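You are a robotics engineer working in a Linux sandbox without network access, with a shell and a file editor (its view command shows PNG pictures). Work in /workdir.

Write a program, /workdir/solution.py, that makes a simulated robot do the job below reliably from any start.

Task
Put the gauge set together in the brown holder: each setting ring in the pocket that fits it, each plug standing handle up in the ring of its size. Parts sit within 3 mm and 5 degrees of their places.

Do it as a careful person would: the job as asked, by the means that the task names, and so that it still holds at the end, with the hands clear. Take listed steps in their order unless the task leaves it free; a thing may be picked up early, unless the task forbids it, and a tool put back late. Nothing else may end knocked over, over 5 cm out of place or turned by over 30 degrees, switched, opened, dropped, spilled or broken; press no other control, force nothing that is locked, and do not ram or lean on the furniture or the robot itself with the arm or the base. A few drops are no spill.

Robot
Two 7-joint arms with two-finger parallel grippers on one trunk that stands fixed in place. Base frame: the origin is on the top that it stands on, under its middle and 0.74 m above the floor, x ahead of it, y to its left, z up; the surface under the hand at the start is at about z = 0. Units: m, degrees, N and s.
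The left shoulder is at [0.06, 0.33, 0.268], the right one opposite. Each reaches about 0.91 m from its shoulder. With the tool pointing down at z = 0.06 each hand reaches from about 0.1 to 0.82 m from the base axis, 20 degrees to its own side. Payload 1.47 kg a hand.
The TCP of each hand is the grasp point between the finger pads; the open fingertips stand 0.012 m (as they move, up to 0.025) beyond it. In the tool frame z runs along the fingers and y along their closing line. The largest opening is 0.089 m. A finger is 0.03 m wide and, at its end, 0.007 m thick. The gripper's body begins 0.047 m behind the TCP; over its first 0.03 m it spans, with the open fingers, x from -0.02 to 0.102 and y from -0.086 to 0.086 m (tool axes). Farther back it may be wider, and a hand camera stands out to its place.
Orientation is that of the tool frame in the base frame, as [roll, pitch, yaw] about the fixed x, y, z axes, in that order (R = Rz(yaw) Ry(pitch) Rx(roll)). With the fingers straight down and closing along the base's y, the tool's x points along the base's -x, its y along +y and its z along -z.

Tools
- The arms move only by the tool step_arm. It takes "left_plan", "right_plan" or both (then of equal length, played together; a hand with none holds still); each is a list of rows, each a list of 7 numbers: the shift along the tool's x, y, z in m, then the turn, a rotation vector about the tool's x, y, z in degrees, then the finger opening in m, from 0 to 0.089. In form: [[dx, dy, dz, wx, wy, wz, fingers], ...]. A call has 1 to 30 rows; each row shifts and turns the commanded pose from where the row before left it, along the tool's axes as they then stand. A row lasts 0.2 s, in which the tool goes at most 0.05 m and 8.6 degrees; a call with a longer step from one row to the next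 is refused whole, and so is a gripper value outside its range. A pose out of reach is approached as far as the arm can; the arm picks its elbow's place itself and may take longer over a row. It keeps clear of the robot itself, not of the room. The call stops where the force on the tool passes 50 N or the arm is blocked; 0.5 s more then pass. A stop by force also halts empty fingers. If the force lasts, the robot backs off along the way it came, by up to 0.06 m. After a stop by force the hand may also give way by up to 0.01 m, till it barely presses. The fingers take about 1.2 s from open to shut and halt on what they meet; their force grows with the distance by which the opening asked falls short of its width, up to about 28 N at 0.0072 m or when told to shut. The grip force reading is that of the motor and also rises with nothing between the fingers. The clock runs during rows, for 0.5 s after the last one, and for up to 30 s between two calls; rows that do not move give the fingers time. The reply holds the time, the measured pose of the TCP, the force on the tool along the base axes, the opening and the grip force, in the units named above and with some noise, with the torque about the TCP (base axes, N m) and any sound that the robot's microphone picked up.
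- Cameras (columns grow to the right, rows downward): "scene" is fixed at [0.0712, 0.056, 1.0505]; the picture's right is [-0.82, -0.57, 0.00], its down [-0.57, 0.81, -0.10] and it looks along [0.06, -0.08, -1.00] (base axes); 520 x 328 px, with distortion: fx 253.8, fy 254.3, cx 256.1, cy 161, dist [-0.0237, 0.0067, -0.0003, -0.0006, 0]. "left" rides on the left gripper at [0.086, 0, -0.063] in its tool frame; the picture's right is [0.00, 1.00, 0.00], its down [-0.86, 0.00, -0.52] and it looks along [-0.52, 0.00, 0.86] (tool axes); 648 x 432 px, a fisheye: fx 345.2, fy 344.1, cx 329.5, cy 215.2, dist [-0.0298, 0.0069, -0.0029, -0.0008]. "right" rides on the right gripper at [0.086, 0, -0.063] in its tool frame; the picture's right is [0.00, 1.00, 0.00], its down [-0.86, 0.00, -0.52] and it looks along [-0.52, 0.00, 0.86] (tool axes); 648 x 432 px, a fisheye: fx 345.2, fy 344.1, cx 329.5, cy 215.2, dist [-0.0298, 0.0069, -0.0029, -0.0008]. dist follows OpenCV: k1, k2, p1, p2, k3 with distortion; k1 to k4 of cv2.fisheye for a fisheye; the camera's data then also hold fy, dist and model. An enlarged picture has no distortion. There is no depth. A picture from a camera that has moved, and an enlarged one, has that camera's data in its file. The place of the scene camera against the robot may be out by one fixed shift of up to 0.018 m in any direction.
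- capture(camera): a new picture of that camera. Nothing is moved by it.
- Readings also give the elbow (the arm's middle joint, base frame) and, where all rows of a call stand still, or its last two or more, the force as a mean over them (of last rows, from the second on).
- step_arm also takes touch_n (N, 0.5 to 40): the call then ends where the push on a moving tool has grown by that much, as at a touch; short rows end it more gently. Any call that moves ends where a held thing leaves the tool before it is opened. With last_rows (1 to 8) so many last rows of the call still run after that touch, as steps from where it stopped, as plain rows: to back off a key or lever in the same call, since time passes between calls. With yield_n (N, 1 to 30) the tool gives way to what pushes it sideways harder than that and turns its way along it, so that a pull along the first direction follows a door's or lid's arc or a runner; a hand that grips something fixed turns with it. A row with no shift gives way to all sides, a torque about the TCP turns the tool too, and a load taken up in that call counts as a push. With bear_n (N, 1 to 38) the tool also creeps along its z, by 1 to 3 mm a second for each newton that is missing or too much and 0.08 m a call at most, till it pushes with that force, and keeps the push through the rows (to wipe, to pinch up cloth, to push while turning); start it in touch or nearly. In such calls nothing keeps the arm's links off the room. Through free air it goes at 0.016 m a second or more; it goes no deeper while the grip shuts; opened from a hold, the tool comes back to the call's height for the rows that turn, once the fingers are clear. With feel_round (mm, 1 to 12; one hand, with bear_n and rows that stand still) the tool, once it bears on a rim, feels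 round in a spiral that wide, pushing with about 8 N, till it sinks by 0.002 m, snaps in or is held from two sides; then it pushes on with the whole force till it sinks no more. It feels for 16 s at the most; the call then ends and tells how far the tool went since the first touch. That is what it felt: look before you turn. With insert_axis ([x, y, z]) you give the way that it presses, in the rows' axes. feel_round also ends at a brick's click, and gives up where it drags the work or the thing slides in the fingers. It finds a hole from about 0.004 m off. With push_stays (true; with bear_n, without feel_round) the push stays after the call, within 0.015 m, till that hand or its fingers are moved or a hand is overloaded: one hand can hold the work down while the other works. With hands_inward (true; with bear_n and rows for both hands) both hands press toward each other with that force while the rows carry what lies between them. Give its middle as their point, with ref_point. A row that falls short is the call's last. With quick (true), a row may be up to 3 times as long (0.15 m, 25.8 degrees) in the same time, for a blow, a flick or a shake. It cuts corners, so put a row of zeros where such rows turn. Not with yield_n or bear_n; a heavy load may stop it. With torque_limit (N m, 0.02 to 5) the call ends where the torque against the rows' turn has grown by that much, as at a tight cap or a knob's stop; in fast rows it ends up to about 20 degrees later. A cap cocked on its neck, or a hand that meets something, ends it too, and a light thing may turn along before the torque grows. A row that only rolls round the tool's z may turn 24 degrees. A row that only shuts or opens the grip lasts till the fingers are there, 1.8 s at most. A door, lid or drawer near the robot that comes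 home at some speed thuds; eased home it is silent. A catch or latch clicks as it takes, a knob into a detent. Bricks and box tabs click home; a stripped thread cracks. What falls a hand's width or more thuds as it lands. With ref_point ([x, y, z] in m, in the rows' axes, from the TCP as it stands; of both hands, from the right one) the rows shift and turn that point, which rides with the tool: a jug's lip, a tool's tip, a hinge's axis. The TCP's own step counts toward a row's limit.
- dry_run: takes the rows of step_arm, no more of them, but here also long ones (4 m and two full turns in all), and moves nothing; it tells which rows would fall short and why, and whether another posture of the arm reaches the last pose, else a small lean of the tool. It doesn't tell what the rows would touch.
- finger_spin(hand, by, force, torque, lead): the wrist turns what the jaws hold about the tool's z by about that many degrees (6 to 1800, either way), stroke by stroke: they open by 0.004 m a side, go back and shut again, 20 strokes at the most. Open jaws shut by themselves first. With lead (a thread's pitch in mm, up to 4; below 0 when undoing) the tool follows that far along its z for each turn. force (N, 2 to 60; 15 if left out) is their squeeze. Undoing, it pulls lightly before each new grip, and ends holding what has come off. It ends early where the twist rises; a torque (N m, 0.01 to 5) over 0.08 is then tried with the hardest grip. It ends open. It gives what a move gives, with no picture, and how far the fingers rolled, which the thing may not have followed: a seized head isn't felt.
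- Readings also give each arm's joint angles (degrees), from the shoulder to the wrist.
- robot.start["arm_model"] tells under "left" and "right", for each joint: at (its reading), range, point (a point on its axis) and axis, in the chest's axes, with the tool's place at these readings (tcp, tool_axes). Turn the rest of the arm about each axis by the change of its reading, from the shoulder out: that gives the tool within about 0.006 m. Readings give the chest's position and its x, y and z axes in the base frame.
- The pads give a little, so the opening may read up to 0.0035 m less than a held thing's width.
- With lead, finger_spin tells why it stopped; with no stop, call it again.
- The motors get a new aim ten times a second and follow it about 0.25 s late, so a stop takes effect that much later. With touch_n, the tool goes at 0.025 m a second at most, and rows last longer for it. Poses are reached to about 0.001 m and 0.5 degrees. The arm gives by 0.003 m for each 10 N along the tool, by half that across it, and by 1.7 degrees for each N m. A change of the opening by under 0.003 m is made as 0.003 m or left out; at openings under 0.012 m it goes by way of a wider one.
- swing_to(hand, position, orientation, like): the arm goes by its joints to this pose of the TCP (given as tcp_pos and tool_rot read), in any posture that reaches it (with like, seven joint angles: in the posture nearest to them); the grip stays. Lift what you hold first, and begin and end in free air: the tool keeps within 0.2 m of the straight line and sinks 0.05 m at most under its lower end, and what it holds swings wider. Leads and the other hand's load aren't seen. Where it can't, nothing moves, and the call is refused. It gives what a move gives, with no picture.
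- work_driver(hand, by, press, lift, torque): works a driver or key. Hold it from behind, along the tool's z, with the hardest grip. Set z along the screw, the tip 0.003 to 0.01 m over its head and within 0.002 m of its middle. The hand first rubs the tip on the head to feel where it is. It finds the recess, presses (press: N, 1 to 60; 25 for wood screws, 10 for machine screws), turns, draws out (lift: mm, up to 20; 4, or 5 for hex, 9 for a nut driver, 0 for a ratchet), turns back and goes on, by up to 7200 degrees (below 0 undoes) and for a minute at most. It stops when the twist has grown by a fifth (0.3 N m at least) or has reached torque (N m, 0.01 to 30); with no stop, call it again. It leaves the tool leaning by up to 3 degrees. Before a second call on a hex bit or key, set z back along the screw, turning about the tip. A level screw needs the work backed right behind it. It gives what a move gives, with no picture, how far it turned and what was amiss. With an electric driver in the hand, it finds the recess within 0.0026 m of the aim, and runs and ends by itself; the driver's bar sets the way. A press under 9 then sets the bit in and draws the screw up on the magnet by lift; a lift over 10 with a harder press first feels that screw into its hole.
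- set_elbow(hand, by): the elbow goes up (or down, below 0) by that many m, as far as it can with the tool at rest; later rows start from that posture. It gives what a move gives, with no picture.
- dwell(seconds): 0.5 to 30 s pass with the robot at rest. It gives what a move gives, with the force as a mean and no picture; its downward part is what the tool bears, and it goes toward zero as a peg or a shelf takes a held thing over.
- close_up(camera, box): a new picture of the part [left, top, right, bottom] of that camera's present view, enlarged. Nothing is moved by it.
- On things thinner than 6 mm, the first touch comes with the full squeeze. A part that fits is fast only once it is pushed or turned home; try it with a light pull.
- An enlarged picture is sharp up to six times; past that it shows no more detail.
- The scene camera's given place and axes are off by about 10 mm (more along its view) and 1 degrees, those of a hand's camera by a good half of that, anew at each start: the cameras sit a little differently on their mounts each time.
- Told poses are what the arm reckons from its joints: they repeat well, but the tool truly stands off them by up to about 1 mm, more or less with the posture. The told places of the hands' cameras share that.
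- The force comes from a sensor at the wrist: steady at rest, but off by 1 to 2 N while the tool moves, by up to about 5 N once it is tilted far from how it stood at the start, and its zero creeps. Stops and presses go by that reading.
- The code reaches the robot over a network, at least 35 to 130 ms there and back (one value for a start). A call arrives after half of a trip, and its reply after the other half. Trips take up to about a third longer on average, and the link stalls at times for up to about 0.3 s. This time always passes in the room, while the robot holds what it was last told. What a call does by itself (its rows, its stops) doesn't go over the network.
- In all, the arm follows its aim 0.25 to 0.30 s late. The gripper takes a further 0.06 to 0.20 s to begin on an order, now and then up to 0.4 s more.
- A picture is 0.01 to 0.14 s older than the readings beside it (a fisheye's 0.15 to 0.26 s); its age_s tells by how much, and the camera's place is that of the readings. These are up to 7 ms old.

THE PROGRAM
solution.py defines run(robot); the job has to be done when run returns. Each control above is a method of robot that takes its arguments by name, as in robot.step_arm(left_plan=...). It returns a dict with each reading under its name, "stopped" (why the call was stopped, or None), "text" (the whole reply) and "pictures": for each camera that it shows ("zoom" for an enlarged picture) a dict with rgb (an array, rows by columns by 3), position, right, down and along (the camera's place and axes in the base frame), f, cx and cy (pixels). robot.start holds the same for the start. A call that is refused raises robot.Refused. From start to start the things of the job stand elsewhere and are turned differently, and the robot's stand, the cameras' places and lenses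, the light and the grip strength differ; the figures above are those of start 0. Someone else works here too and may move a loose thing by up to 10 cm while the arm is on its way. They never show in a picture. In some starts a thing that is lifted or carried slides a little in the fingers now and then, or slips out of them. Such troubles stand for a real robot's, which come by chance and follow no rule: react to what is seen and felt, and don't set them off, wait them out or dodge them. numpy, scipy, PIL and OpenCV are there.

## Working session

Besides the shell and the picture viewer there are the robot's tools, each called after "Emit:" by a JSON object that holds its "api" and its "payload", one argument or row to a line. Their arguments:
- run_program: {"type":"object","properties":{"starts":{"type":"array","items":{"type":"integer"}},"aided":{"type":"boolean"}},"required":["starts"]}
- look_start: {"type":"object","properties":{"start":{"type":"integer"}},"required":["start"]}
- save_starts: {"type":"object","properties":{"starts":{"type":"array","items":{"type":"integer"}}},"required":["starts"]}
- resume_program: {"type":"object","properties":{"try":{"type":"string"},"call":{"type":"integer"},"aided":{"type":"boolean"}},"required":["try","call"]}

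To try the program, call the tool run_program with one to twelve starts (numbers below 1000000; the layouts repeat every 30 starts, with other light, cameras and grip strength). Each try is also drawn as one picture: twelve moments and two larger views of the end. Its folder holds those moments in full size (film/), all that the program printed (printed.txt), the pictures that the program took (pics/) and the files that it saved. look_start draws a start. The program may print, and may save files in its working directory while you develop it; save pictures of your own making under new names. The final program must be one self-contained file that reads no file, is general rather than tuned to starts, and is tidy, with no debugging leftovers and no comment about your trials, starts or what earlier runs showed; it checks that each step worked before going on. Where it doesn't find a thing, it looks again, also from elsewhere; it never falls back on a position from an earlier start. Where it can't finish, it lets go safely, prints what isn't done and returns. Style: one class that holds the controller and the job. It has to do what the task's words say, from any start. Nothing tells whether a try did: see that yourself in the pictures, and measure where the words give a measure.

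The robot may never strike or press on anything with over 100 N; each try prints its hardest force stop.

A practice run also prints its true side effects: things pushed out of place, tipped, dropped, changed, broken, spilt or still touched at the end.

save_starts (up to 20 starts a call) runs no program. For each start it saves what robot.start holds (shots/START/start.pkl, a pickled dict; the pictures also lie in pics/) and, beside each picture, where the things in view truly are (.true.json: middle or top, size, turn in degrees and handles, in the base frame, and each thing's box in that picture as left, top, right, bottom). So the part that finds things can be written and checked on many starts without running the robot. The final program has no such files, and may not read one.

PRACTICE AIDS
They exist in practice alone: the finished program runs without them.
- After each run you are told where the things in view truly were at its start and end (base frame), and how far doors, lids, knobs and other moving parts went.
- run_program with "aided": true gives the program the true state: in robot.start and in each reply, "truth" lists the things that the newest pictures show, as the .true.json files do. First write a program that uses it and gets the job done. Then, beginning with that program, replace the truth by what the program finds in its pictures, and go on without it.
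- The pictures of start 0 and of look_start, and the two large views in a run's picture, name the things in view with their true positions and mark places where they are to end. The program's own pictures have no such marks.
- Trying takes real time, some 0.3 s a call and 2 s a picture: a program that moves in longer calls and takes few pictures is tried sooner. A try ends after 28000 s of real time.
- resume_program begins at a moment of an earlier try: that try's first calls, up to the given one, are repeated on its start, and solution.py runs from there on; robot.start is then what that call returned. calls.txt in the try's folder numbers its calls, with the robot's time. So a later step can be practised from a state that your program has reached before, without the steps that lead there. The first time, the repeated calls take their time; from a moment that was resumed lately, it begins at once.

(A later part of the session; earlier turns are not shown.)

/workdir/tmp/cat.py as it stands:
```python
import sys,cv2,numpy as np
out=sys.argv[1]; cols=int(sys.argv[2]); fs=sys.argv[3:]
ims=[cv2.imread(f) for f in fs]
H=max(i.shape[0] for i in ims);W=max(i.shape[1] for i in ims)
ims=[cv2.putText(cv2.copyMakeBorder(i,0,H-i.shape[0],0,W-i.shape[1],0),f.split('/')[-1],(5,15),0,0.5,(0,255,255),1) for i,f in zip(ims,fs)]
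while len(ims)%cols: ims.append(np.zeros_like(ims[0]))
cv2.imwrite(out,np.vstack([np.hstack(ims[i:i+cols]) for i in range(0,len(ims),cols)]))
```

Emit:
{"api": "run_program", "payload": {
  "starts": [1,3,4,6,10,11,15,20,21,22,26,27],
  "aided": true
}}

```text
start 1: the program ran to its end; ended at 106 s after 86 calls; force stops 0; side effects: none; picture: runs/009_start1/film.png
truly, at the start (base frame, m): setting ring middle [0.315, 0.194, 0.009], turned 119.0 degrees; setting plug middle [0.282, -0.467, 0.043], turned -91.0 degrees; setting ring middle [0.105, 0.084, 0.009], turned 147.0 degrees; setting plug middle [0.281, -0.567, 0.043], turned -91.0 degrees; setting ring middle [0.25, 0.112, 0.009], turned -72.0 degrees; setting plug middle [0.283, -0.421, 0.043], turned -91.0 degrees; setting ring middle [0.105, 0.004, 0.009], turned 9.0 degrees; setting plug middle [0.379, -0.402, 0.035], turned 97.0 degrees; setting ring middle [0.429, -0.172, 0.009], turned 16.0 degrees; setting plug middle [0.375, -0.285, 0.035], turned 79.0 degrees; stock tub middle [0.6, -0.025, 0.03], turned -87.0 degrees; outer plate middle [0.315, 0.349, 0.022], turned -90.0 degrees; inner link middle [0.39, 0.35, 0.015], turned -94.0 degrees; outer plate middle [0.255, 0.349, 0.022], turned -90.0 degrees; inner link middle [0.46, 0.41, 0.015], turned -88.0 degrees; plate rest middle [0.285, 0.405, 0.01], turned -90.0 degrees
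truly, at the end (base frame, m): setting ring middle [0.315, 0.194, 0.009], turned 119.0 degrees; setting plug middle [0.282, -0.467, 0.043], turned -91.0 degrees; setting ring middle [0.105, 0.084, 0.009], turned 147.0 degrees; setting plug middle [0.281, -0.567, 0.043], turned -91.0 degrees; setting ring middle [0.25, 0.112, 0.009], turned -72.0 degrees; setting plug middle [0.283, -0.421, 0.043], turned -91.0 degrees; setting ring middle [0.105, 0.004, 0.009], turned 9.0 degrees; setting plug middle [0.379, -0.402, 0.035], turned 97.0 degrees; setting ring middle [0.429, -0.172, 0.009], turned 16.0 degrees; setting plug middle [0.375, -0.285, 0.035], turned 79.0 degrees; stock tub middle [0.6, -0.025, 0.03], turned -87.0 degrees; gauge stand middle [0.281, -0.517, 0.012], turned -91.0 degrees
namespace(front=np.float64(0.7750000000000008), right=np.float64(-0.7549999999999998))
right MOUNT [ 7.2  2.6 -5.8] [-0.43 -0.44  0.64] mad 0.1255880668604708 726
[[276.0, -33.4], [275.7, -88.7], [275.4, -150.2], [275.1, -217.6], [274.7, -291.4]]
left MOUNT [ 3.   3.2 -3.4] [0.18 0.33 0.39] mad 0.14376146931801626 747
[[275.4, -33.9], [275.2, -89.6], [274.8, -151.5], [274.4, -219.3], [274.3, -293.4]]
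real 93.0823974609375

start 3: the program crashed; ended at 16 s after 13 calls; force stops 0; side effects: none; picture: runs/009_start3/film.png
truly, at the start (base frame, m): setting ring middle [0.124, 0.21, 0.009], turned 37.0 degrees; setting plug middle [0.342, -0.342, 0.043], turned -98.0 degrees; setting ring middle [0.39, -0.14, 0.009], turned -109.0 degrees; setting plug middle [0.328, -0.441, 0.043], turned -98.0 degrees; setting ring middle [0.282, 0.0, 0.009], turned -26.0 degrees; setting plug middle [0.349, -0.297, 0.043], turned -98.0 degrees; setting ring middle [0.281, -0.181, 0.009], turned -177.0 degrees; setting plug middle [0.188, -0.558, 0.035], turned -119.0 degrees; setting ring middle [0.349, 0.089, 0.009], turned 102.0 degrees; setting plug middle [0.42, -0.255, 0.035], turned 116.0 degrees; stock tub middle [0.5, 0.025, 0.03], turned -87.0 degrees; gauge stand middle [0.335, -0.392, 0.012], turned -98.0 degrees; inner link middle [0.29, 0.4, 0.015], turned -94.0 degrees; inner link middle [0.36, 0.46, 0.015], turned -88.0 degrees; outer plate middle [0.215, 0.399, 0.022], turned -90.0 degrees
truly, at the end (base frame, m): setting ring middle [0.124, 0.21, 0.009], turned 37.0 degrees; setting plug middle [0.342, -0.342, 0.043], turned -98.0 degrees; setting ring middle [0.39, -0.14, 0.009], turned -109.0 degrees; setting plug middle [0.328, -0.441, 0.043], turned -98.0 degrees; setting ring middle [0.282, 0.0, 0.009], turned -26.0 degrees; setting plug middle [0.349, -0.297, 0.043], turned -98.0 degrees; setting ring middle [0.281, -0.181, 0.009], turned -177.0 degrees; setting plug middle [0.188, -0.558, 0.035], turned -119.0 degrees; setting ring middle [0.349, 0.089, 0.009], turned 102.0 degrees; setting plug middle [0.42, -0.255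, 0.035], turned 116.0 degrees; stock tub middle [0.5, 0.025, 0.03], turned -87.0 degrees; gauge stand middle [0.335, -0.392, 0.012], turned -98.0 degrees
namespace(front=0.68, right=np.float64(-0.7099999999999997))
real 17.648160934448242
Traceback (most recent call last):
  File "solution.py", line 647, in run
    fit=j.calibrate(h,rough); print(h,'MOUNT',np.round(j.mount[h][:3]*1000,1),np.round(np.degrees(j.mount[h][3:]),2),'mad',np.median(abs(fit.fun))*1000,len(fit.fun)); print(np.round(j.pockets[h]*1000,1).tolist())
  File "solution.py", line 585, in calibrate
    nearest = np.argsort(np.linalg.norm(rough[:, :2] - [0.3, 0.15 * SIDE[hand]], axis=1))
                                        ~~~~~^^^^^^^
TypeError: 'NoneType' object is not subscriptable

start 4: the program ran to its end; ended at 100 s after 85 calls; force stops 0; side effects: none; picture: runs/009_start4/film.png
truly, at the start (base frame, m): setting ring middle [0.243, 0.161, 0.009], turned -81.0 degrees; setting plug middle [0.308, -0.402, 0.043], turned -82.0 degrees; setting ring middle [0.383, 0.08, 0.009], turned 117.0 degrees; setting plug middle [0.321, -0.501, 0.043], turned -82.0 degrees; setting ring middle [0.39, 0.001, 0.009], turned 157.0 degrees; setting plug middle [0.301, -0.356, 0.043], turned -82.0 degrees; setting ring middle [0.076, 0.142, 0.009], turned -149.0 degrees; setting plug middle [0.48, -0.344, 0.035], turned -141.0 degrees; setting ring middle [0.105, 0.032, 0.009], turned 151.0 degrees; setting plug middle [0.12, -0.503, 0.035], turned -47.0 degrees; inner link middle [0.34, 0.4, 0.015], turned -94.0 degrees; outer plate middle [0.265, 0.399, 0.022], turned -90.0 degrees; stock tub middle [0.55, 0.025, 0.03], turned -87.0 degrees; inner link middle [0.41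, 0.46, 0.015], turned -88.0 degrees; outer plate middle [0.205, 0.399, 0.022], turned -90.0 degrees; plate rest middle [0.235, 0.455, 0.01], turned -90.0 degrees
truly, at the end (base frame, m): setting ring middle [0.243, 0.161, 0.009], turned -81.0 degrees; setting plug middle [0.308, -0.402, 0.043], turned -82.0 degrees; setting ring middle [0.383, 0.08, 0.009], turned 117.0 degrees; setting plug middle [0.321, -0.501, 0.043], turned -82.0 degrees; setting ring middle [0.39, 0.001, 0.009], turned 157.0 degrees; setting plug middle [0.301, -0.356, 0.043], turned -82.0 degrees; setting ring middle [0.076, 0.142, 0.009], turned -149.0 degrees; setting plug middle [0.48, -0.344, 0.035], turned -141.0 degrees; setting ring middle [0.105, 0.032, 0.009], turned 151.0 degrees; setting plug middle [0.12, -0.503, 0.035], turned -47.0 degrees; stock tub middle [0.55, 0.025, 0.03], turned -87.0 degrees; gauge stand middle [0.314, -0.452, 0.012], turned -82.0 degrees
namespace(front=np.float64(0.7150000000000007), right=np.float64(-0.7049999999999997))
right MOUNT [ -3.9   1.1 -13.8] [-0.55  0.09 -0.06] mad 0.14514931598420597 861
[[226.4, 15.2], [226.3, -39.9], [226.1, -101.1], [226.0, -168.5], [225.8, -241.7]]
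left MOUNT [-6.6  2.5 -1.4] [-0.6  -0.29  0.84] mad 0.17152354652650145 758
[[226.3, 13.3], [225.9, -41.6], [225.4, -102.6], [224.8, -169.7], [224.1, -243.4]]
real 88.26302766799927

start 6: the program ran to its end; ended at 105 s after 86 calls; force stops 0; side effects: none; picture: runs/009_start6/film.png
truly, at the start (base frame, m): setting ring middle [0.4, 0.036, 0.009], turned 173.0 degrees; setting plug middle [0.373, -0.451, 0.043], turned -92.0 degrees; setting ring middle [0.143, -0.009, 0.009], turned 59.0 degrees; setting plug middle [0.369, -0.551, 0.043], turned -92.0 degrees; setting ring middle [0.312, 0.083, 0.009], turned 149.0 degrees; setting plug middle [0.375, -0.405, 0.043], turned -92.0 degrees; setting ring middle [0.387, -0.104, 0.009], turned -90.0 degrees; setting plug middle [0.188, -0.307, 0.035], turned -135.0 degrees; setting ring middle [0.352, 0.174, 0.009], turned 37.0 degrees; setting plug middle [0.473, -0.478, 0.035], turned -2.0 degrees; inner link middle [0.39, 0.35, 0.015], turned -94.0 degrees; outer plate middle [0.315, 0.349, 0.022], turned -90.0 degrees; stock tub middle [0.6, -0.025, 0.03], turned -87.0 degrees; outer plate middle [0.255, 0.349, 0.022], turned -90.0 degrees; inner link middle [0.46, 0.41, 0.015], turned -88.0 degrees; plate rest middle [0.285, 0.405, 0.01], turned -90.0 degrees
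truly, at the end (base frame, m): setting ring middle [0.4, 0.036, 0.009], turned 173.0 degrees; setting plug middle [0.373, -0.451, 0.043], turned -92.0 degrees; setting ring middle [0.143, -0.009, 0.009], turned 59.0 degrees; setting plug middle [0.369, -0.551, 0.043], turned -92.0 degrees; setting ring middle [0.312, 0.083, 0.009], turned 149.0 degrees; setting plug middle [0.375, -0.405, 0.043], turned -92.0 degrees; setting ring middle [0.387, -0.104, 0.009], turned -90.0 degrees; setting plug middle [0.188, -0.307, 0.035], turned -135.0 degrees; setting ring middle [0.352, 0.174, 0.009], turned 37.0 degrees; setting plug middle [0.473, -0.478, 0.035], turned -2.0 degrees; stock tub middle [0.6, -0.025, 0.03], turned -87.0 degrees; gauge stand middle [0.371, -0.501, 0.012], turned -92.0 degrees
namespace(front=np.float64(0.7600000000000008), right=np.float64(-0.7699999999999998))
right MOUNT [-4.8  1.9 -3.8] [ 0.17 -0.22 -0.  ] mad 0.1308565587481262 790
[[274.3, -36.0], [274.5, -91.3], [274.6, -152.7], [274.8, -220.1], [274.9, -293.5]]
left MOUNT [ -4.    1.5 -16.8] [-0.24  0.19 -0.35] mad 0.10699587126545736 763
[[275.0, -35.0], [274.8, -90.2], [274.4, -151.3], [274.0, -218.5], [273.6, -291.9]]
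real 90.57785058021545

start 10: the program ran to its end; ended at 106 s after 87 calls; force stops 0; side effects: none; picture: runs/009_start10/film.png
truly, at the start (base frame, m): setting ring middle [0.321, 0.022, 0.009], turned -115.0 degrees; setting plug middle [0.177, -0.434, 0.043], turned -88.0 degrees; setting ring middle [0.237, 0.134, 0.009], turned 75.0 degrees; setting plug middle [0.179, -0.534, 0.043], turned -88.0 degrees; setting ring middle [0.329, -0.179, 0.009], turned -49.0 degrees; setting plug middle [0.175, -0.388, 0.043], turned -88.0 degrees; setting ring middle [0.252, 0.209, 0.009], turned -160.0 degrees; setting plug middle [0.26, -0.226, 0.035], turned -121.0 degrees; setting ring middle [0.313, -0.086, 0.009], turned -48.0 degrees; setting plug middle [0.426, -0.447, 0.035], turned 141.0 degrees; stock tub middle [0.5, 0.025, 0.03], turned -87.0 degrees; inner link middle [0.29, 0.4, 0.015], turned -94.0 degrees; outer plate middle [0.215, 0.399, 0.022], turned -90.0 degrees; inner link middle [0.36, 0.46, 0.015], turned -88.0 degrees; outer plate middle [0.155, 0.399, 0.022], turned -90.0 degrees
truly, at the end (base frame, m): setting ring middle [0.321, 0.022, 0.009], turned -115.0 degrees; setting plug middle [0.177, -0.434, 0.043], turned -88.0 degrees; setting ring middle [0.237, 0.134, 0.009], turned 75.0 degrees; setting plug middle [0.179, -0.534, 0.043], turned -88.0 degrees; setting ring middle [0.329, -0.179, 0.009], turned -49.0 degrees; setting plug middle [0.175, -0.388, 0.043], turned -88.0 degrees; setting ring middle [0.252, 0.209, 0.009], turned -160.0 degrees; setting plug middle [0.26, -0.226, 0.035], turned -121.0 degrees; setting ring middle [0.313, -0.086, 0.009], turned -48.0 degrees; setting plug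 middle [0.426, -0.447, 0.035], turned 141.0 degrees; stock tub middle [0.5, 0.025, 0.03], turned -87.0 degrees; gauge stand middle [0.178, -0.484, 0.012], turned -88.0 degrees
namespace(front=0.68, right=np.float64(-0.7049999999999997))
right MOUNT [ 1.7 -1.3 -9.8] [ 0.17  0.32 -0.01] mad 0.1656392494131236 835
[[175.3, 14.9], [175.0, -40.6], [174.6, -102.2], [174.3, -170.0], [173.8, -243.5]]
left MOUNT [ 0.3  7.3 -3.6] [-0.57 -0.53  0.77] mad 0.12460231362246876 757
[[175.4, 15.2], [175.1, -40.0], [174.6, -101.2], [174.2, -168.5], [173.8, -241.7]]
real 87.83288168907166

start 11: the program ran to its end; ended at 101 s after 86 calls; force stops 0; side effects: none; picture: runs/009_start11/film.png
truly, at the start (base frame, m): setting ring middle [0.332, 0.253, 0.009], turned 42.0 degrees; setting plug middle [0.242, -0.473, 0.043], turned -103.0 degrees; setting ring middle [0.475, -0.219, 0.009], turned 168.0 degrees; setting plug middle [0.219, -0.571, 0.043], turned -103.0 degrees; setting ring middle [0.152, 0.048, 0.009], turned -101.0 degrees; setting plug middle [0.252, -0.429, 0.043], turned -103.0 degrees; setting ring middle [0.409, -0.061, 0.009], turned -85.0 degrees; setting plug middle [0.312, -0.333, 0.035], turned -80.0 degrees; setting ring middle [0.376, 0.084, 0.009], turned -60.0 degrees; setting plug middle [0.382, -0.534, 0.035], turned 150.0 degrees; stock tub middle [0.55, -0.025, 0.03], turned -87.0 degrees; inner link middle [0.34, 0.35, 0.015], turned -94.0 degrees; inner link middle [0.41, 0.41, 0.015], turned -88.0 degrees; outer plate middle [0.265, 0.349, 0.022], turned -90.0 degrees; outer plate middle [0.205, 0.349, 0.022], turned -90.0 degrees; inner link middle [0.34, 0.47, 0.015], turned -87.0 degrees
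truly, at the end (base frame, m): setting ring middle [0.332, 0.253, 0.009], turned 42.0 degrees; setting plug middle [0.242, -0.473, 0.043], turned -103.0 degrees; setting ring middle [0.475, -0.219, 0.009], turned 168.0 degrees; setting plug middle [0.219, -0.571, 0.043], turned -103.0 degrees; setting ring middle [0.152, 0.048, 0.009], turned -101.0 degrees; setting plug middle [0.252, -0.429, 0.043], turned -103.0 degrees; setting ring middle [0.409, -0.061, 0.009], turned -85.0 degrees; setting plug middle [0.312, -0.333, 0.035], turned -80.0 degrees; setting ring middle [0.376, 0.084, 0.009], turned -60.0 degrees; setting plug middle [0.382, -0.534, 0.035], turned 150.0 degrees; stock tub middle [0.55, -0.025, 0.03], turned -87.0 degrees; gauge stand middle [0.23, -0.522, 0.012], turned -103.0 degrees
namespace(front=np.float64(0.7300000000000008), right=np.float64(-0.7749999999999998))
right MOUNT [ 5.9 -0.4 11.3] [ 0.49  0.03 -0.52] mad 0.16323042850698746 697
[[225.8, -34.2], [225.5, -89.7], [224.9, -151.4], [224.5, -219.1], [219.1, -291.8]]
left MOUNT [1.3 2.1 1.4] [-0.11  0.1   1.1 ] mad 0.12362442666610741 746
[[226.5, -34.9], [226.2, -90.3], [225.7, -151.7], [225.2, -219.1], [224.8, -293.0]]
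real 90.20616817474365

start 15: the program ran to its end; ended at 100 s after 85 calls; force stops 0; side effects: none; picture: runs/009_start15/film.png
truly, at the start (base frame, m): setting ring middle [0.38, 0.33, 0.009], turned 148.0 degrees; setting plug middle [0.254, -0.259, 0.043], turned -78.0 degrees; setting ring middle [0.3, 0.295, 0.009], turned 92.0 degrees; setting plug middle [0.275, -0.357, 0.043], turned -78.0 degrees; setting ring middle [0.058, 0.213, 0.009], turned 60.0 degrees; setting plug middle [0.244, -0.214, 0.043], turned -78.0 degrees; setting ring middle [0.322, 0.407, 0.009], turned -117.0 degrees; setting plug middle [0.358, -0.075, 0.035], turned 74.0 degrees; setting ring middle [0.34, 0.194, 0.009], turned -81.0 degrees; setting plug middle [0.315, -0.135, 0.035], turned 88.0 degrees; stock tub middle [0.55, 0.175, 0.03], turned -87.0 degrees; inner link middle [0.34, 0.55, 0.015], turned -94.0 degrees; inner link middle [0.41, 0.61, 0.015], turned -88.0 degrees; outer plate middle [0.265, 0.549, 0.022], turned -90.0 degrees; inner link middle [0.34, 0.67, 0.015], turned -87.0 degrees; outer plate middle [0.205, 0.549, 0.022], turned -90.0 degrees
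truly, at the end (base frame, m): setting ring middle [0.38, 0.33, 0.009], turned 148.0 degrees; setting plug middle [0.254, -0.259, 0.043], turned -78.0 degrees; setting ring middle [0.3, 0.295, 0.009], turned 92.0 degrees; setting plug middle [0.275, -0.357, 0.043], turned -78.0 degrees; setting ring middle [0.058, 0.213, 0.009], turned 60.0 degrees; setting plug middle [0.244, -0.214, 0.043], turned -78.0 degrees; setting ring middle [0.322, 0.407, 0.009], turned -117.0 degrees; setting plug middle [0.358, -0.075, 0.035], turned 74.0 degrees; setting ring middle [0.34, 0.194, 0.009], turned -81.0 degrees; setting plug middle [0.315, -0.135, 0.035], turned 88.0 degrees; stock tub middle [0.55, 0.175, 0.03], turned -87.0 degrees; gauge stand middle [0.264, -0.308, 0.012], turned -78.0 degrees
namespace(front=np.float64(0.7150000000000007), right=np.float64(-0.5699999999999996))
right MOUNT [ 1.8 -4.4 -3.7] [-0.19 -0.72  0.6 ] mad 0.1242998278309433 856
[[226.6, 164.3], [226.3, 109.1], [225.9, 47.9], [225.5, -19.7], [225.2, -93.1]]
left MOUNT [-1.5 -6.6  2.8] [-0.21 -0.34 -0.56] mad 0.13515523301745064 717
[[224.6, 164.4], [224.3, 109.1], [223.9, 47.7], [223.5, -19.7], [225.2, -93.1]]
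real 86.48950505256653

start 20: the program ran to its end; ended at 96 s after 85 calls; force stops 0; side effects: none; picture: runs/009_start20/film.png
truly, at the start (base frame, m): setting ring middle [0.381, -0.059, 0.009], turned -154.0 degrees; setting plug middle [0.436, -0.304, 0.043], turned -89.0 degrees; setting ring middle [0.33, -0.129, 0.009], turned 13.0 degrees; setting plug middle [0.437, -0.404, 0.043], turned -89.0 degrees; setting ring middle [0.442, -0.129, 0.009], turned -104.0 degrees; setting plug middle [0.436, -0.258, 0.043], turned -89.0 degrees; setting ring middle [0.018, 0.103, 0.009], turned -83.0 degrees; setting plug middle [0.37, -0.337, 0.035], turned -31.0 degrees; setting ring middle [0.336, 0.148, 0.009], turned 90.0 degrees; setting plug middle [0.357, -0.43, 0.035], turned 51.0 degrees; stock tub middle [0.55, 0.075, 0.03], turned -87.0 degrees; gauge stand middle [0.437, -0.354, 0.012], turned -89.0 degrees; inner link middle [0.34, 0.45, 0.015], turned -94.0 degrees; outer plate middle [0.265, 0.449, 0.022], turned -90.0 degrees; inner link middle [0.41, 0.51, 0.015], turned -88.0 degrees; outer plate middle [0.205, 0.449, 0.022], turned -90.0 degrees
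truly, at the end (base frame, m): setting ring middle [0.381, -0.059, 0.009], turned -154.0 degrees; setting plug middle [0.436, -0.304, 0.043], turned -89.0 degrees; setting ring middle [0.33, -0.129, 0.009], turned 13.0 degrees; setting plug middle [0.437, -0.404, 0.043], turned -89.0 degrees; setting ring middle [0.442, -0.129, 0.009], turned -104.0 degrees; setting plug middle [0.436, -0.258, 0.043], turned -89.0 degrees; setting ring middle [0.018, 0.103, 0.009], turned -83.0 degrees; setting plug middle [0.37, -0.337, 0.035], turned -31.0 degrees; setting ring middle [0.336, 0.148, 0.009], turned 90.0 degrees; setting plug middle [0.357, -0.43, 0.035], turned 51.0 degrees; stock tub middle [0.55, 0.075, 0.03], turned -87.0 degrees; gauge stand middle [0.437, -0.354, 0.012], turned -89.0 degrees
namespace(front=np.float64(0.7200000000000008), right=np.float64(-0.6549999999999997))
right MOUNT [  1.1   3.5 -14.9] [-0.44 -0.16 -0.64] mad 0.15301609668176824 864
[[224.2, 64.8], [225.1, 9.8], [226.0, -51.3], [227.1, -118.6], [228.3, -191.8]]
left MOUNT [ 2.8 -2.3 -2. ] [0.35 0.69 0.68] mad 0.14700313138882054 692
[[226.2, 64.7], [225.9, 9.0], [225.6, -52.8], [225.4, -120.9], [228.3, -191.8]]
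real 81.15660619735718

start 21: the program ran to its end; ended at 116 s after 95 calls; force stops 0; side effects: none; picture: runs/009_start21/film.png
truly, at the start (base frame, m): setting ring middle [0.066, -0.064, 0.009], turned -61.0 degrees; setting plug middle [0.372, -0.522, 0.043], turned -97.0 degrees; setting ring middle [0.164, 0.109, 0.009], turned 5.0 degrees; setting plug middle [0.361, -0.622, 0.043], turned -97.0 degrees; setting ring middle [0.491, 0.013, 0.009], turned -112.0 degrees; setting plug middle [0.377, -0.477, 0.043], turned -97.0 degrees; setting ring middle [0.19, -0.165, 0.009], turned 51.0 degrees; setting plug middle [0.357, -0.24, 0.035], turned 95.0 degrees; setting ring middle [0.324, -0.021, 0.009], turned 179.0 degrees; setting plug middle [0.474, -0.437, 0.035], turned -5.0 degrees; gauge stand middle [0.366, -0.572, 0.012], turned -97.0 degrees; stock tub middle [0.6, -0.125, 0.03], turned -87.0 degrees; inner link middle [0.39, 0.25, 0.015], turned -94.0 degrees; outer plate middle [0.315, 0.249, 0.022], turned -90.0 degrees; inner link middle [0.46, 0.31, 0.015], turned -88.0 degrees; outer plate middle [0.255, 0.249, 0.022], turned -90.0 degrees
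truly, at the end (base frame, m): setting ring middle [0.066, -0.064, 0.009], turned -61.0 degrees; setting plug middle [0.372, -0.522, 0.043], turned -97.0 degrees; setting ring middle [0.164, 0.109, 0.009], turned 5.0 degrees; setting plug middle [0.361, -0.622, 0.043], turned -97.0 degrees; setting ring middle [0.491, 0.013, 0.009], turned -112.0 degrees; setting plug middle [0.377, -0.477, 0.043], turned -97.0 degrees; setting ring middle [0.19, -0.165, 0.009], turned 51.0 degrees; setting plug middle [0.357, -0.24, 0.035], turned 95.0 degrees; setting ring middle [0.324, -0.021, 0.009], turned 179.0 degrees; setting plug middle [0.474, -0.437, 0.035], turned -5.0 degrees; stock tub middle [0.6, -0.125, 0.03], turned -87.0 degrees; gauge stand middle [0.366, -0.572, 0.012], turned -97.0 degrees
namespace(front=np.float64(0.7750000000000008), right=np.float64(-0.8699999999999999))
right MOUNT [-7.5  2.7  2.8] [-0.43  0.39  0.18] mad 0.13596477614444394 752
[[273.7, -135.4], [273.7, -190.9], [273.5, -252.6], [273.5, -320.2], [273.5, -394.1]]
71 REFUSED swing_to it found no way there; nothing moved [ 0.236 -0.226  0.16 ] [  73.   25.   -0.   95.    0.   60. -108.]
73 REFUSED swing_to it found no way there; nothing moved [ 0.236 -0.226  0.16 ] [  73.   25.   -0.   95.    0.   60. -108.]
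75 REFUSED swing_to it found no way there; nothing moved [ 0.236 -0.226  0.16 ] [  73.   25.   -0.   95.    0.   60. -108.]
76 REFUSED swing_to it found no way there; nothing moved [ 0.239 -0.238  0.16 ] [ 71.  28.   1.  91.  -1.  61. -87.]
78 REFUSED swing_to it found no way there; nothing moved [ 0.239 -0.238  0.16 ] [ 71.  28.   1.  91.  -1.  61. -87.]
80 REFUSED swing_to it found no way there; nothing moved [ 0.239 -0.238  0.16 ] [ 71.  28.   1.  91.  -1.  61. -87.]
left MOUNT [ 1.3 -4.7 -9. ] [-0.41 -0.14  0.24] mad 0.1255937053931783 721
[[273.9, -134.5], [274.1, -190.0], [274.2, -251.6], [274.5, -319.2], [274.9, -392.5]]
real 90.77992630004883

start 22: the program ran to its end; ended at 114 s after 95 calls; force stops 0; side effects: none; picture: runs/009_start22/film.png
truly, at the start (base frame, m): setting ring middle [0.047, -0.093, 0.009], turned 167.0 degrees; setting plug middle [0.44, -0.521, 0.043], turned -106.0 degrees; setting ring middle [0.091, 0.093, 0.009], turned 2.0 degrees; setting plug middle [0.413, -0.617, 0.043], turned -106.0 degrees; setting ring middle [0.416, -0.269, 0.009], turned -74.0 degrees; setting plug middle [0.453, -0.476, 0.043], turned -106.0 degrees; setting ring middle [0.454, -0.112, 0.009], turned -140.0 degrees; setting plug middle [0.274, -0.454, 0.041], turned -166.0 degrees; setting ring middle [0.348, 0.116, 0.009], turned -176.0 degrees; setting plug middle [0.188, -0.482, 0.035], turned -179.0 degrees; stock tub middle [0.6, -0.125, 0.03], turned -87.0 degrees; inner link middle [0.39, 0.25, 0.015], turned -94.0 degrees; outer plate middle [0.315, 0.249, 0.022], turned -90.0 degrees; inner link middle [0.46, 0.31, 0.015], turned -88.0 degrees; gauge stand middle [0.427, -0.569, 0.012], turned -106.0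 degrees; outer plate middle [0.255, 0.249, 0.022], turned -90.0 degrees
truly, at the end (base frame, m): setting ring middle [0.047, -0.093, 0.009], turned 167.0 degrees; setting plug middle [0.44, -0.521, 0.043], turned -106.0 degrees; setting ring middle [0.091, 0.093, 0.009], turned 2.0 degrees; setting plug middle [0.413, -0.617, 0.043], turned -106.0 degrees; setting ring middle [0.416, -0.269, 0.009], turned -74.0 degrees; setting plug middle [0.453, -0.476, 0.043], turned -106.0 degrees; setting ring middle [0.454, -0.112, 0.009], turned -140.0 degrees; setting plug middle [0.274, -0.454, 0.041], turned -166.0 degrees; setting ring middle [0.348, 0.116, 0.009], turned -176.0 degrees; setting plug middle [0.188, -0.482, 0.035], turned -179.0 degrees; stock tub middle [0.6, -0.125, 0.03], turned -87.0 degrees; gauge stand middle [0.427, -0.569, 0.012], turned -106.0 degrees
namespace(front=np.float64(0.7650000000000008), right=np.float64(-0.8799999999999999))
right MOUNT [-2.5 -2.1  8.8] [-0.07 -0.14  0.28] mad 0.14850637900278454 659
[[274.2, -135.6], [273.8, -190.8], [273.2, -252.1], [272.8, -319.5], [273.5, -395.0]]
71 REFUSED swing_to it found no way there; nothing moved [ 0.236 -0.225  0.16 ] [  73.   25.   -0.   95.    0.   60. -108.]
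73 REFUSED swing_to it found no way there; nothing moved [ 0.236 -0.225  0.16 ] [  73.   25.   -0.   95.    0.   60. -108.]
75 REFUSED swing_to it found no way there; nothing moved [ 0.236 -0.225  0.16 ] [  73.   25.   -0.   95.    0.   60. -108.]
76 REFUSED swing_to it found no way there; nothing moved [ 0.239 -0.238  0.16 ] [ 71.  27.   1.  91.  -1.  61. -87.]
78 REFUSED swing_to it found no way there; nothing moved [ 0.239 -0.238  0.16 ] [ 71.  27.   1.  91.  -1.  61. -87.]
80 REFUSED swing_to it found no way there; nothing moved [ 0.239 -0.238  0.16 ] [ 71.  27.   1.  91.  -1.  61. -87.]
left MOUNT [-3.3 -2.  -7.4] [-1.07 -0.18 -0.22] mad 0.11425661098879132 742
[[275.5, -135.2], [275.0, -190.3], [274.5, -251.5], [274.0, -318.8], [273.5, -392.0]]
real 88.8737211227417

start 26: the program crashed; ended at 17 s after 13 calls; force stops 0; side effects: none; picture: runs/009_start26/film.png
truly, at the start (base frame, m): setting ring middle [0.313, 0.129, 0.009], turned -130.0 degrees; setting plug middle [0.306, -0.253, 0.043], turned -104.0 degrees; setting ring middle [0.379, 0.222, 0.009], turned -14.0 degrees; setting plug middle [0.282, -0.35, 0.043], turned -104.0 degrees; setting ring middle [0.355, -0.039, 0.009], turned 7.0 degrees; setting plug middle [0.317, -0.208, 0.043], turned -104.0 degrees; setting ring middle [0.079, 0.166, 0.009], turned 139.0 degrees; setting plug middle [0.466, -0.217, 0.035], turned 148.0 degrees; setting ring middle [0.196, 0.292, 0.009], turned 16.0 degrees; setting plug middle [0.141, -0.451, 0.035], turned 94.0 degrees; inner link middle [0.36, 0.51, 0.015], turned -88.0 degrees; stock tub middle [0.5, 0.075, 0.03], turned -87.0 degrees; inner link middle [0.29, 0.45, 0.015], turned -94.0 degrees; inner link middle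 [0.29, 0.57, 0.015], turned -87.0 degrees; outer plate middle [0.215, 0.449, 0.022], turned -90.0 degrees; outer plate middle [0.215, 0.561, 0.022], turned -90.0 degrees
truly, at the end (base frame, m): setting ring middle [0.313, 0.129, 0.009], turned -130.0 degrees; setting ring middle [0.379, 0.222, 0.009], turned -14.0 degrees; setting plug middle [0.282, -0.35, 0.043], turned -104.0 degrees; setting ring middle [0.355, -0.039, 0.009], turned 7.0 degrees; setting plug middle [0.317, -0.208, 0.043], turned -104.0 degrees; setting ring middle [0.079, 0.166, 0.009], turned 139.0 degrees; setting plug middle [0.466, -0.217, 0.035], turned 148.0 degrees; setting ring middle [0.196, 0.292, 0.009], turned 16.0 degrees; setting plug middle [0.141, -0.451, 0.035], turned 94.0 degrees; stock tub middle [0.5, 0.075, 0.03], turned -87.0 degrees; gauge stand middle [0.294, -0.302, 0.012], turned -104.0 degrees
namespace(front=0.68, right=np.float64(-0.6599999999999997))
real 12.982405662536621
Traceback (most recent call last):
  File "solution.py", line 647, in run
    fit=j.calibrate(h,rough); print(h,'MOUNT',np.round(j.mount[h][:3]*1000,1),np.round(np.degrees(j.mount[h][3:]),2),'mad',np.median(abs(fit.fun))*1000,len(fit.fun)); print(np.round(j.pockets[h]*1000,1).tolist())
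  File "solution.py", line 585, in calibrate
    nearest = np.argsort(np.linalg.norm(rough[:, :2] - [0.3, 0.15 * SIDE[hand]], axis=1))
                                        ~~~~~^^^^^^^
TypeError: 'NoneType' object is not subscriptable

start 27: the program ran to its end; ended at 104 s after 85 calls; force stops 0; side effects: none; picture: runs/009_start27/film.png
truly, at the start (base frame, m): setting ring middle [0.331, 0.099, 0.009], turned -37.0 degrees; setting plug middle [0.33, -0.371, 0.043], turned -92.0 degrees; setting ring middle [0.138, -0.015, 0.009], turned -50.0 degrees; setting plug middle [0.327, -0.471, 0.043], turned -92.0 degrees; setting ring middle [0.401, -0.185, 0.009], turned -126.0 degrees; setting plug middle [0.332, -0.325, 0.043], turned -92.0 degrees; setting ring middle [0.323, 0.168, 0.009], turned 100.0 degrees; setting plug middle [0.508, -0.275, 0.035], turned -97.0 degrees; setting ring middle [0.365, -0.023, 0.009], turned 178.0 degrees; setting plug middle [0.152, -0.375, 0.035], turned 2.0 degrees; stock tub middle [0.55, 0.025, 0.03], turned -87.0 degrees; gauge stand middle [0.328, -0.421, 0.012], turned -92.0 degrees; inner link middle [0.34, 0.4, 0.015], turned -94.0 degrees; outer plate middle [0.265, 0.399, 0.022], turned -90.0 degrees
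truly, at the end (base frame, m): setting ring middle [0.331, 0.099, 0.009], turned -37.0 degrees; setting plug middle [0.33, -0.371, 0.043], turned -92.0 degrees; setting ring middle [0.138, -0.015, 0.009], turned -50.0 degrees; setting plug middle [0.327, -0.471, 0.043], turned -92.0 degrees; setting ring middle [0.401, -0.185, 0.009], turned -126.0 degrees; setting plug middle [0.332, -0.325, 0.043], turned -92.0 degrees; setting ring middle [0.323, 0.168, 0.009], turned 100.0 degrees; setting plug middle [0.508, -0.275, 0.035], turned -97.0 degrees; setting ring middle [0.365, -0.023, 0.009], turned 178.0 degrees; setting plug middle [0.152, -0.375, 0.035], turned 2.0 degrees; stock tub middle [0.55, 0.025, 0.03], turned -87.0 degrees; gauge stand middle [0.328, -0.421, 0.012], turned -92.0 degrees
namespace(front=np.float64(0.7150000000000007), right=np.float64(-0.7099999999999997))
right MOUNT [ 1.3 -0.8  2. ] [ 0.08  0.19 -0.25] mad 0.1354653145423259 864
[[225.2, 15.8], [225.4, -39.4], [225.5, -100.8], [225.7, -168.4], [226.0, -241.8]]
left MOUNT [ 6.3 -1.6 -6.8] [-0.23 -0.73  0.01] mad 0.14267854588329237 748
[[225.5, 14.5], [225.4, -41.0], [225.0, -102.7], [224.8, -170.5], [224.9, -244.6]]
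real 88.26924872398376
```

```bash
cd /workdir && python3 tmp/cat.py tmp/a.png 4 $(ls runs/009_start3/pics/0*_right.png | tail -4) $(ls runs/009_start26/pics/0*_right.png | tail -4); cat runs/009_start3/pics/005_right.json
```

```text
{"position": [0.4055, -0.4008, 0.3526], "right": [0.0027, -1.0, 0.0011], "down": [-0.8829, -0.0019, 0.4695], "along": [-0.4695, -0.0022, -0.8829], "f": 345.2, "cx": 329.5, "cy": 215.2, "fy": 344.1, "dist": [-0.0298, 0.0069, -0.0029, -0.0008], "model": "fisheye", "age_s": 0.234}
```

View /workdir/tmp/a.png

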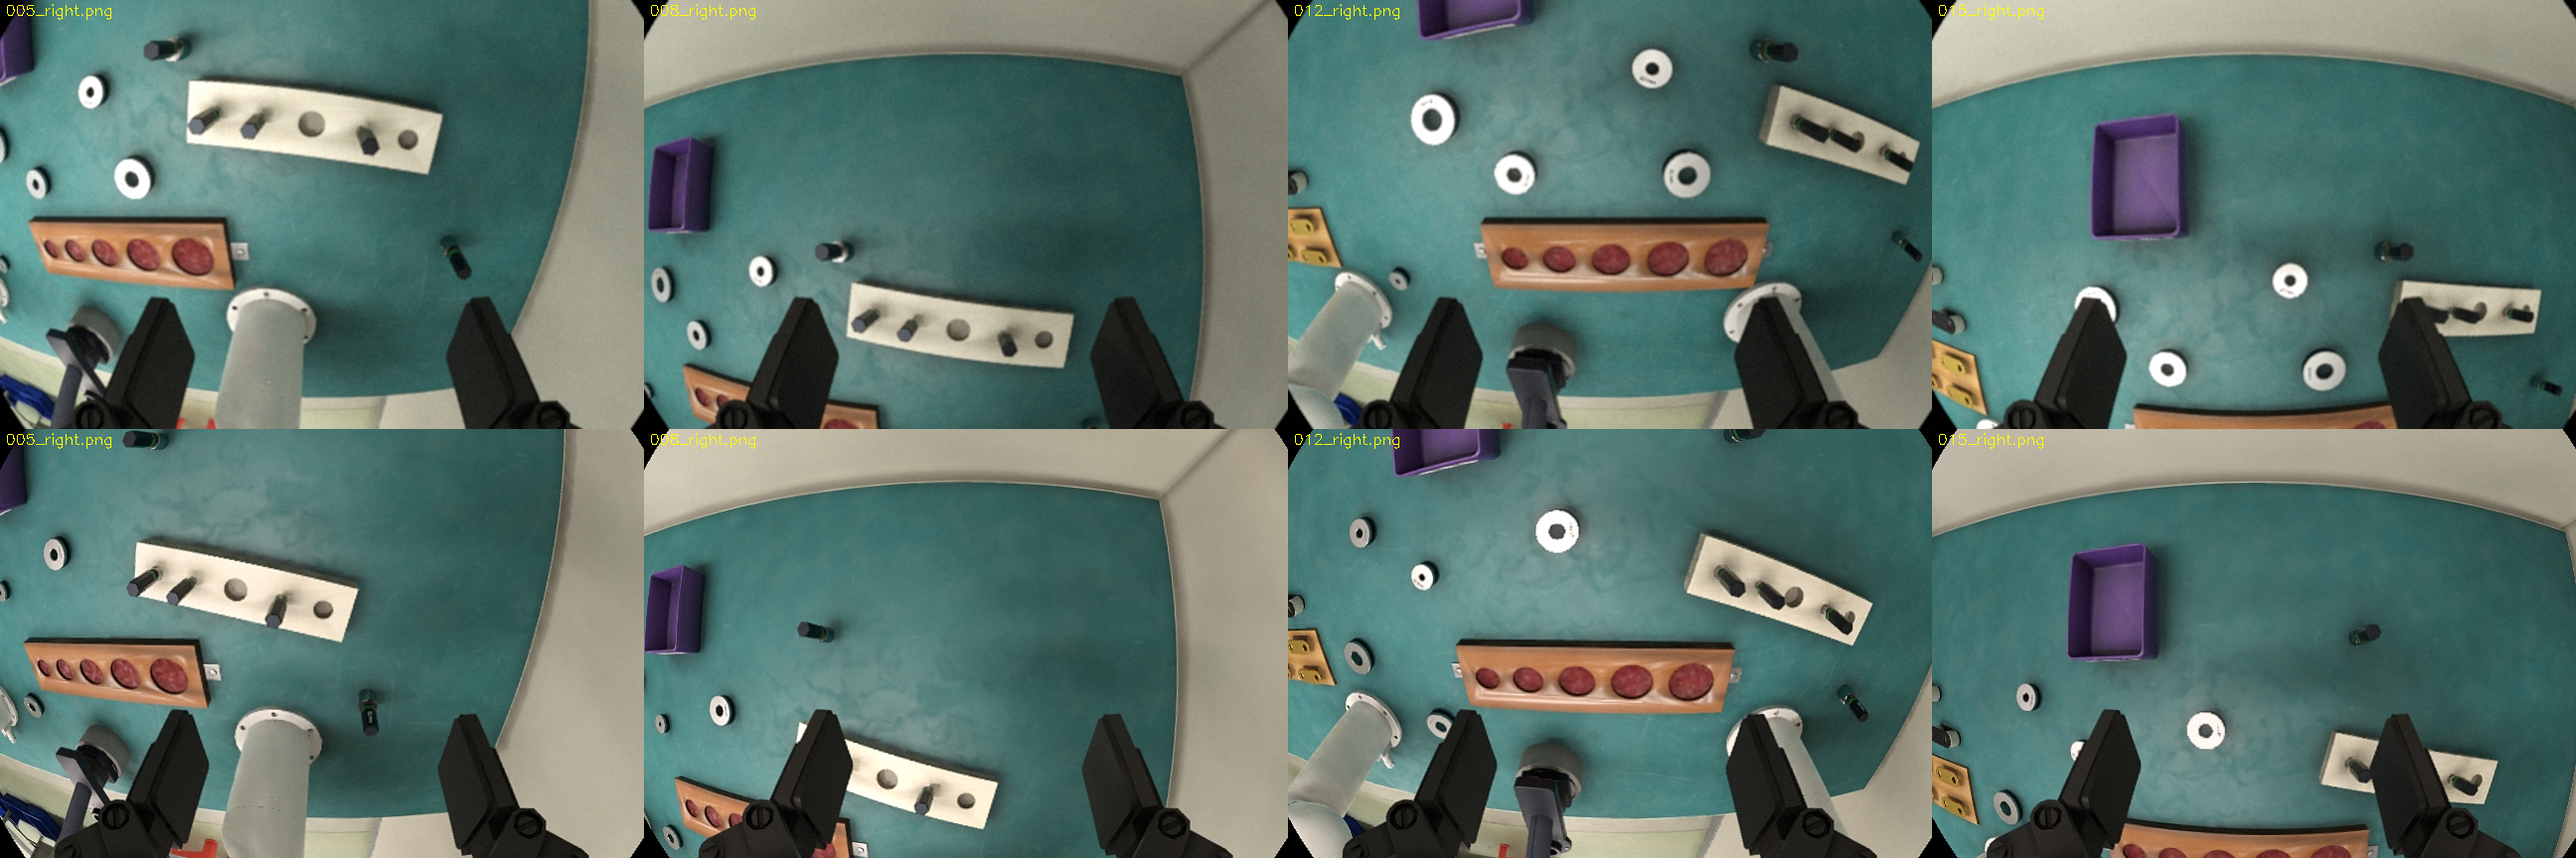

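```bash
cd /workdir && cat > dev/lib.py <<'EOF'
import sys, pickle, glob, json, numpy as np, cv2, importlib
sys.path.insert(0,'/workdir')
def build(parts=('p1_head','p2_motion')):
    src=''.join(open(f'/workdir/dev/{p}.py').read() for p in parts)
    ns={'__name__':'sol'}; exec(compile(src,'sol','exec'),ns); return ns
def logs(pat='009'):
    out={}
    for d in sorted(glob.glob(f'/workdir/runs/{pat}_start*')):
        try: out[int(d.split('start')[1])]=pickle.load(open(d+'/log.pkl','rb'))
        except FileNotFoundError: pass
    return dict(sorted(out.items()))
def mont(ims,cols,out):
    H=max(i.shape[0] for i in ims);W=max(i.shape[1] for i in ims)
    ims=[cv2.copyMakeBorder(i if i.ndim==3 else cv2.cvtColor(i,cv2.COLOR_GRAY2RGB),0,H-i.shape[0],0,W-i.shape[1],0) for i in ims]
    while len(ims)%cols: ims.append(np.zeros_like(ims[0]))
    cv2.imwrite(out,np.vstack([np.hstack(ims[i:i+cols]) for i in range(0,len(ims),cols)])[...,::-1])
EOF
cat > tmp/t8.py <<'EOF'
import sys; sys.path.insert(0,'dev')
from lib import *
globals().update(build())
L=logs(); ims=[]
for s,l in L.items():
    v=l['survey'][2]
    rgb=cv2.GaussianBlur(v.rgb.astype(np.float32),(0,0),0.7)
    r,g,b=cv2.split(rgb)
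    hue=(g-b)/(r-np.minimum(g,b)+3)
    warm=(r>1.2*g)&(r>1.2*b)&(r>30)
    h=np.histogram(hue[warm],bins=np.arange(-0.3,0.7,0.05))[0]
    print(s,h//10)
    ims.append(v.rgb[120:320,100:600]); ims.append(np.uint8(np.clip((0.5-hue)*400,0,255)*warm)[120:320,100:600])
mont(ims,4,'tmp/a.png')
EOF
python3 tmp/t8.py
```

```text
1 [  0   0   0   0   0  17 381  84  41  31  29  35  47 629 889  30 118  92
  20]
3 [  0   0   0   0   0   0 213 124  34  29  25  31  41 341 875  44  75  71
  16]
4 [  0   0   0   0   0 317  74  29  27  24  28  34 212 877 194  29 126  37
  21]
6 [   0    0    0    0    0  274  185   38   31   30   30   42  295 1197
   77   32  171   40   19]
10 [  0   0   0   0   0 129 178  37  29  27  32  51 494 739  27  66 109  22
  28]
11 [  0   0   0   0  91 298  43  31  25  26  27  37 142 790 479  17  87  88
  14]
15 [   0    0    0    0    0    9  337   68   37   30   29   32   62 1012
  252   11    8    2    0]
20 [   0    0    0    0    0    0  307   98   30   27   28   32  111 1273
   68   67   71   17   19]
21 [  0   0   0   1  38 283  50  33  25  23  25  31  76 616 722  17  93 161
  16]
22 [   0    0    0    0    7  202  167   36   29   28   27   36  154 1061
  294   45  264  106   35]
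26 [   0    0    0    0    0    1  299   49   32   25   25   30   72 1006
  153   52   95   21   25]
27 [  0   0   0   0   0   1 263 159  42  31  28  34  64 888 603  48 110  27
  20]/workdir/tmp/t8.py:9: RuntimeWarning: divide by zero encountered in divide
  hue=(g-b)/(r-np.minimum(g,b)+3)
```

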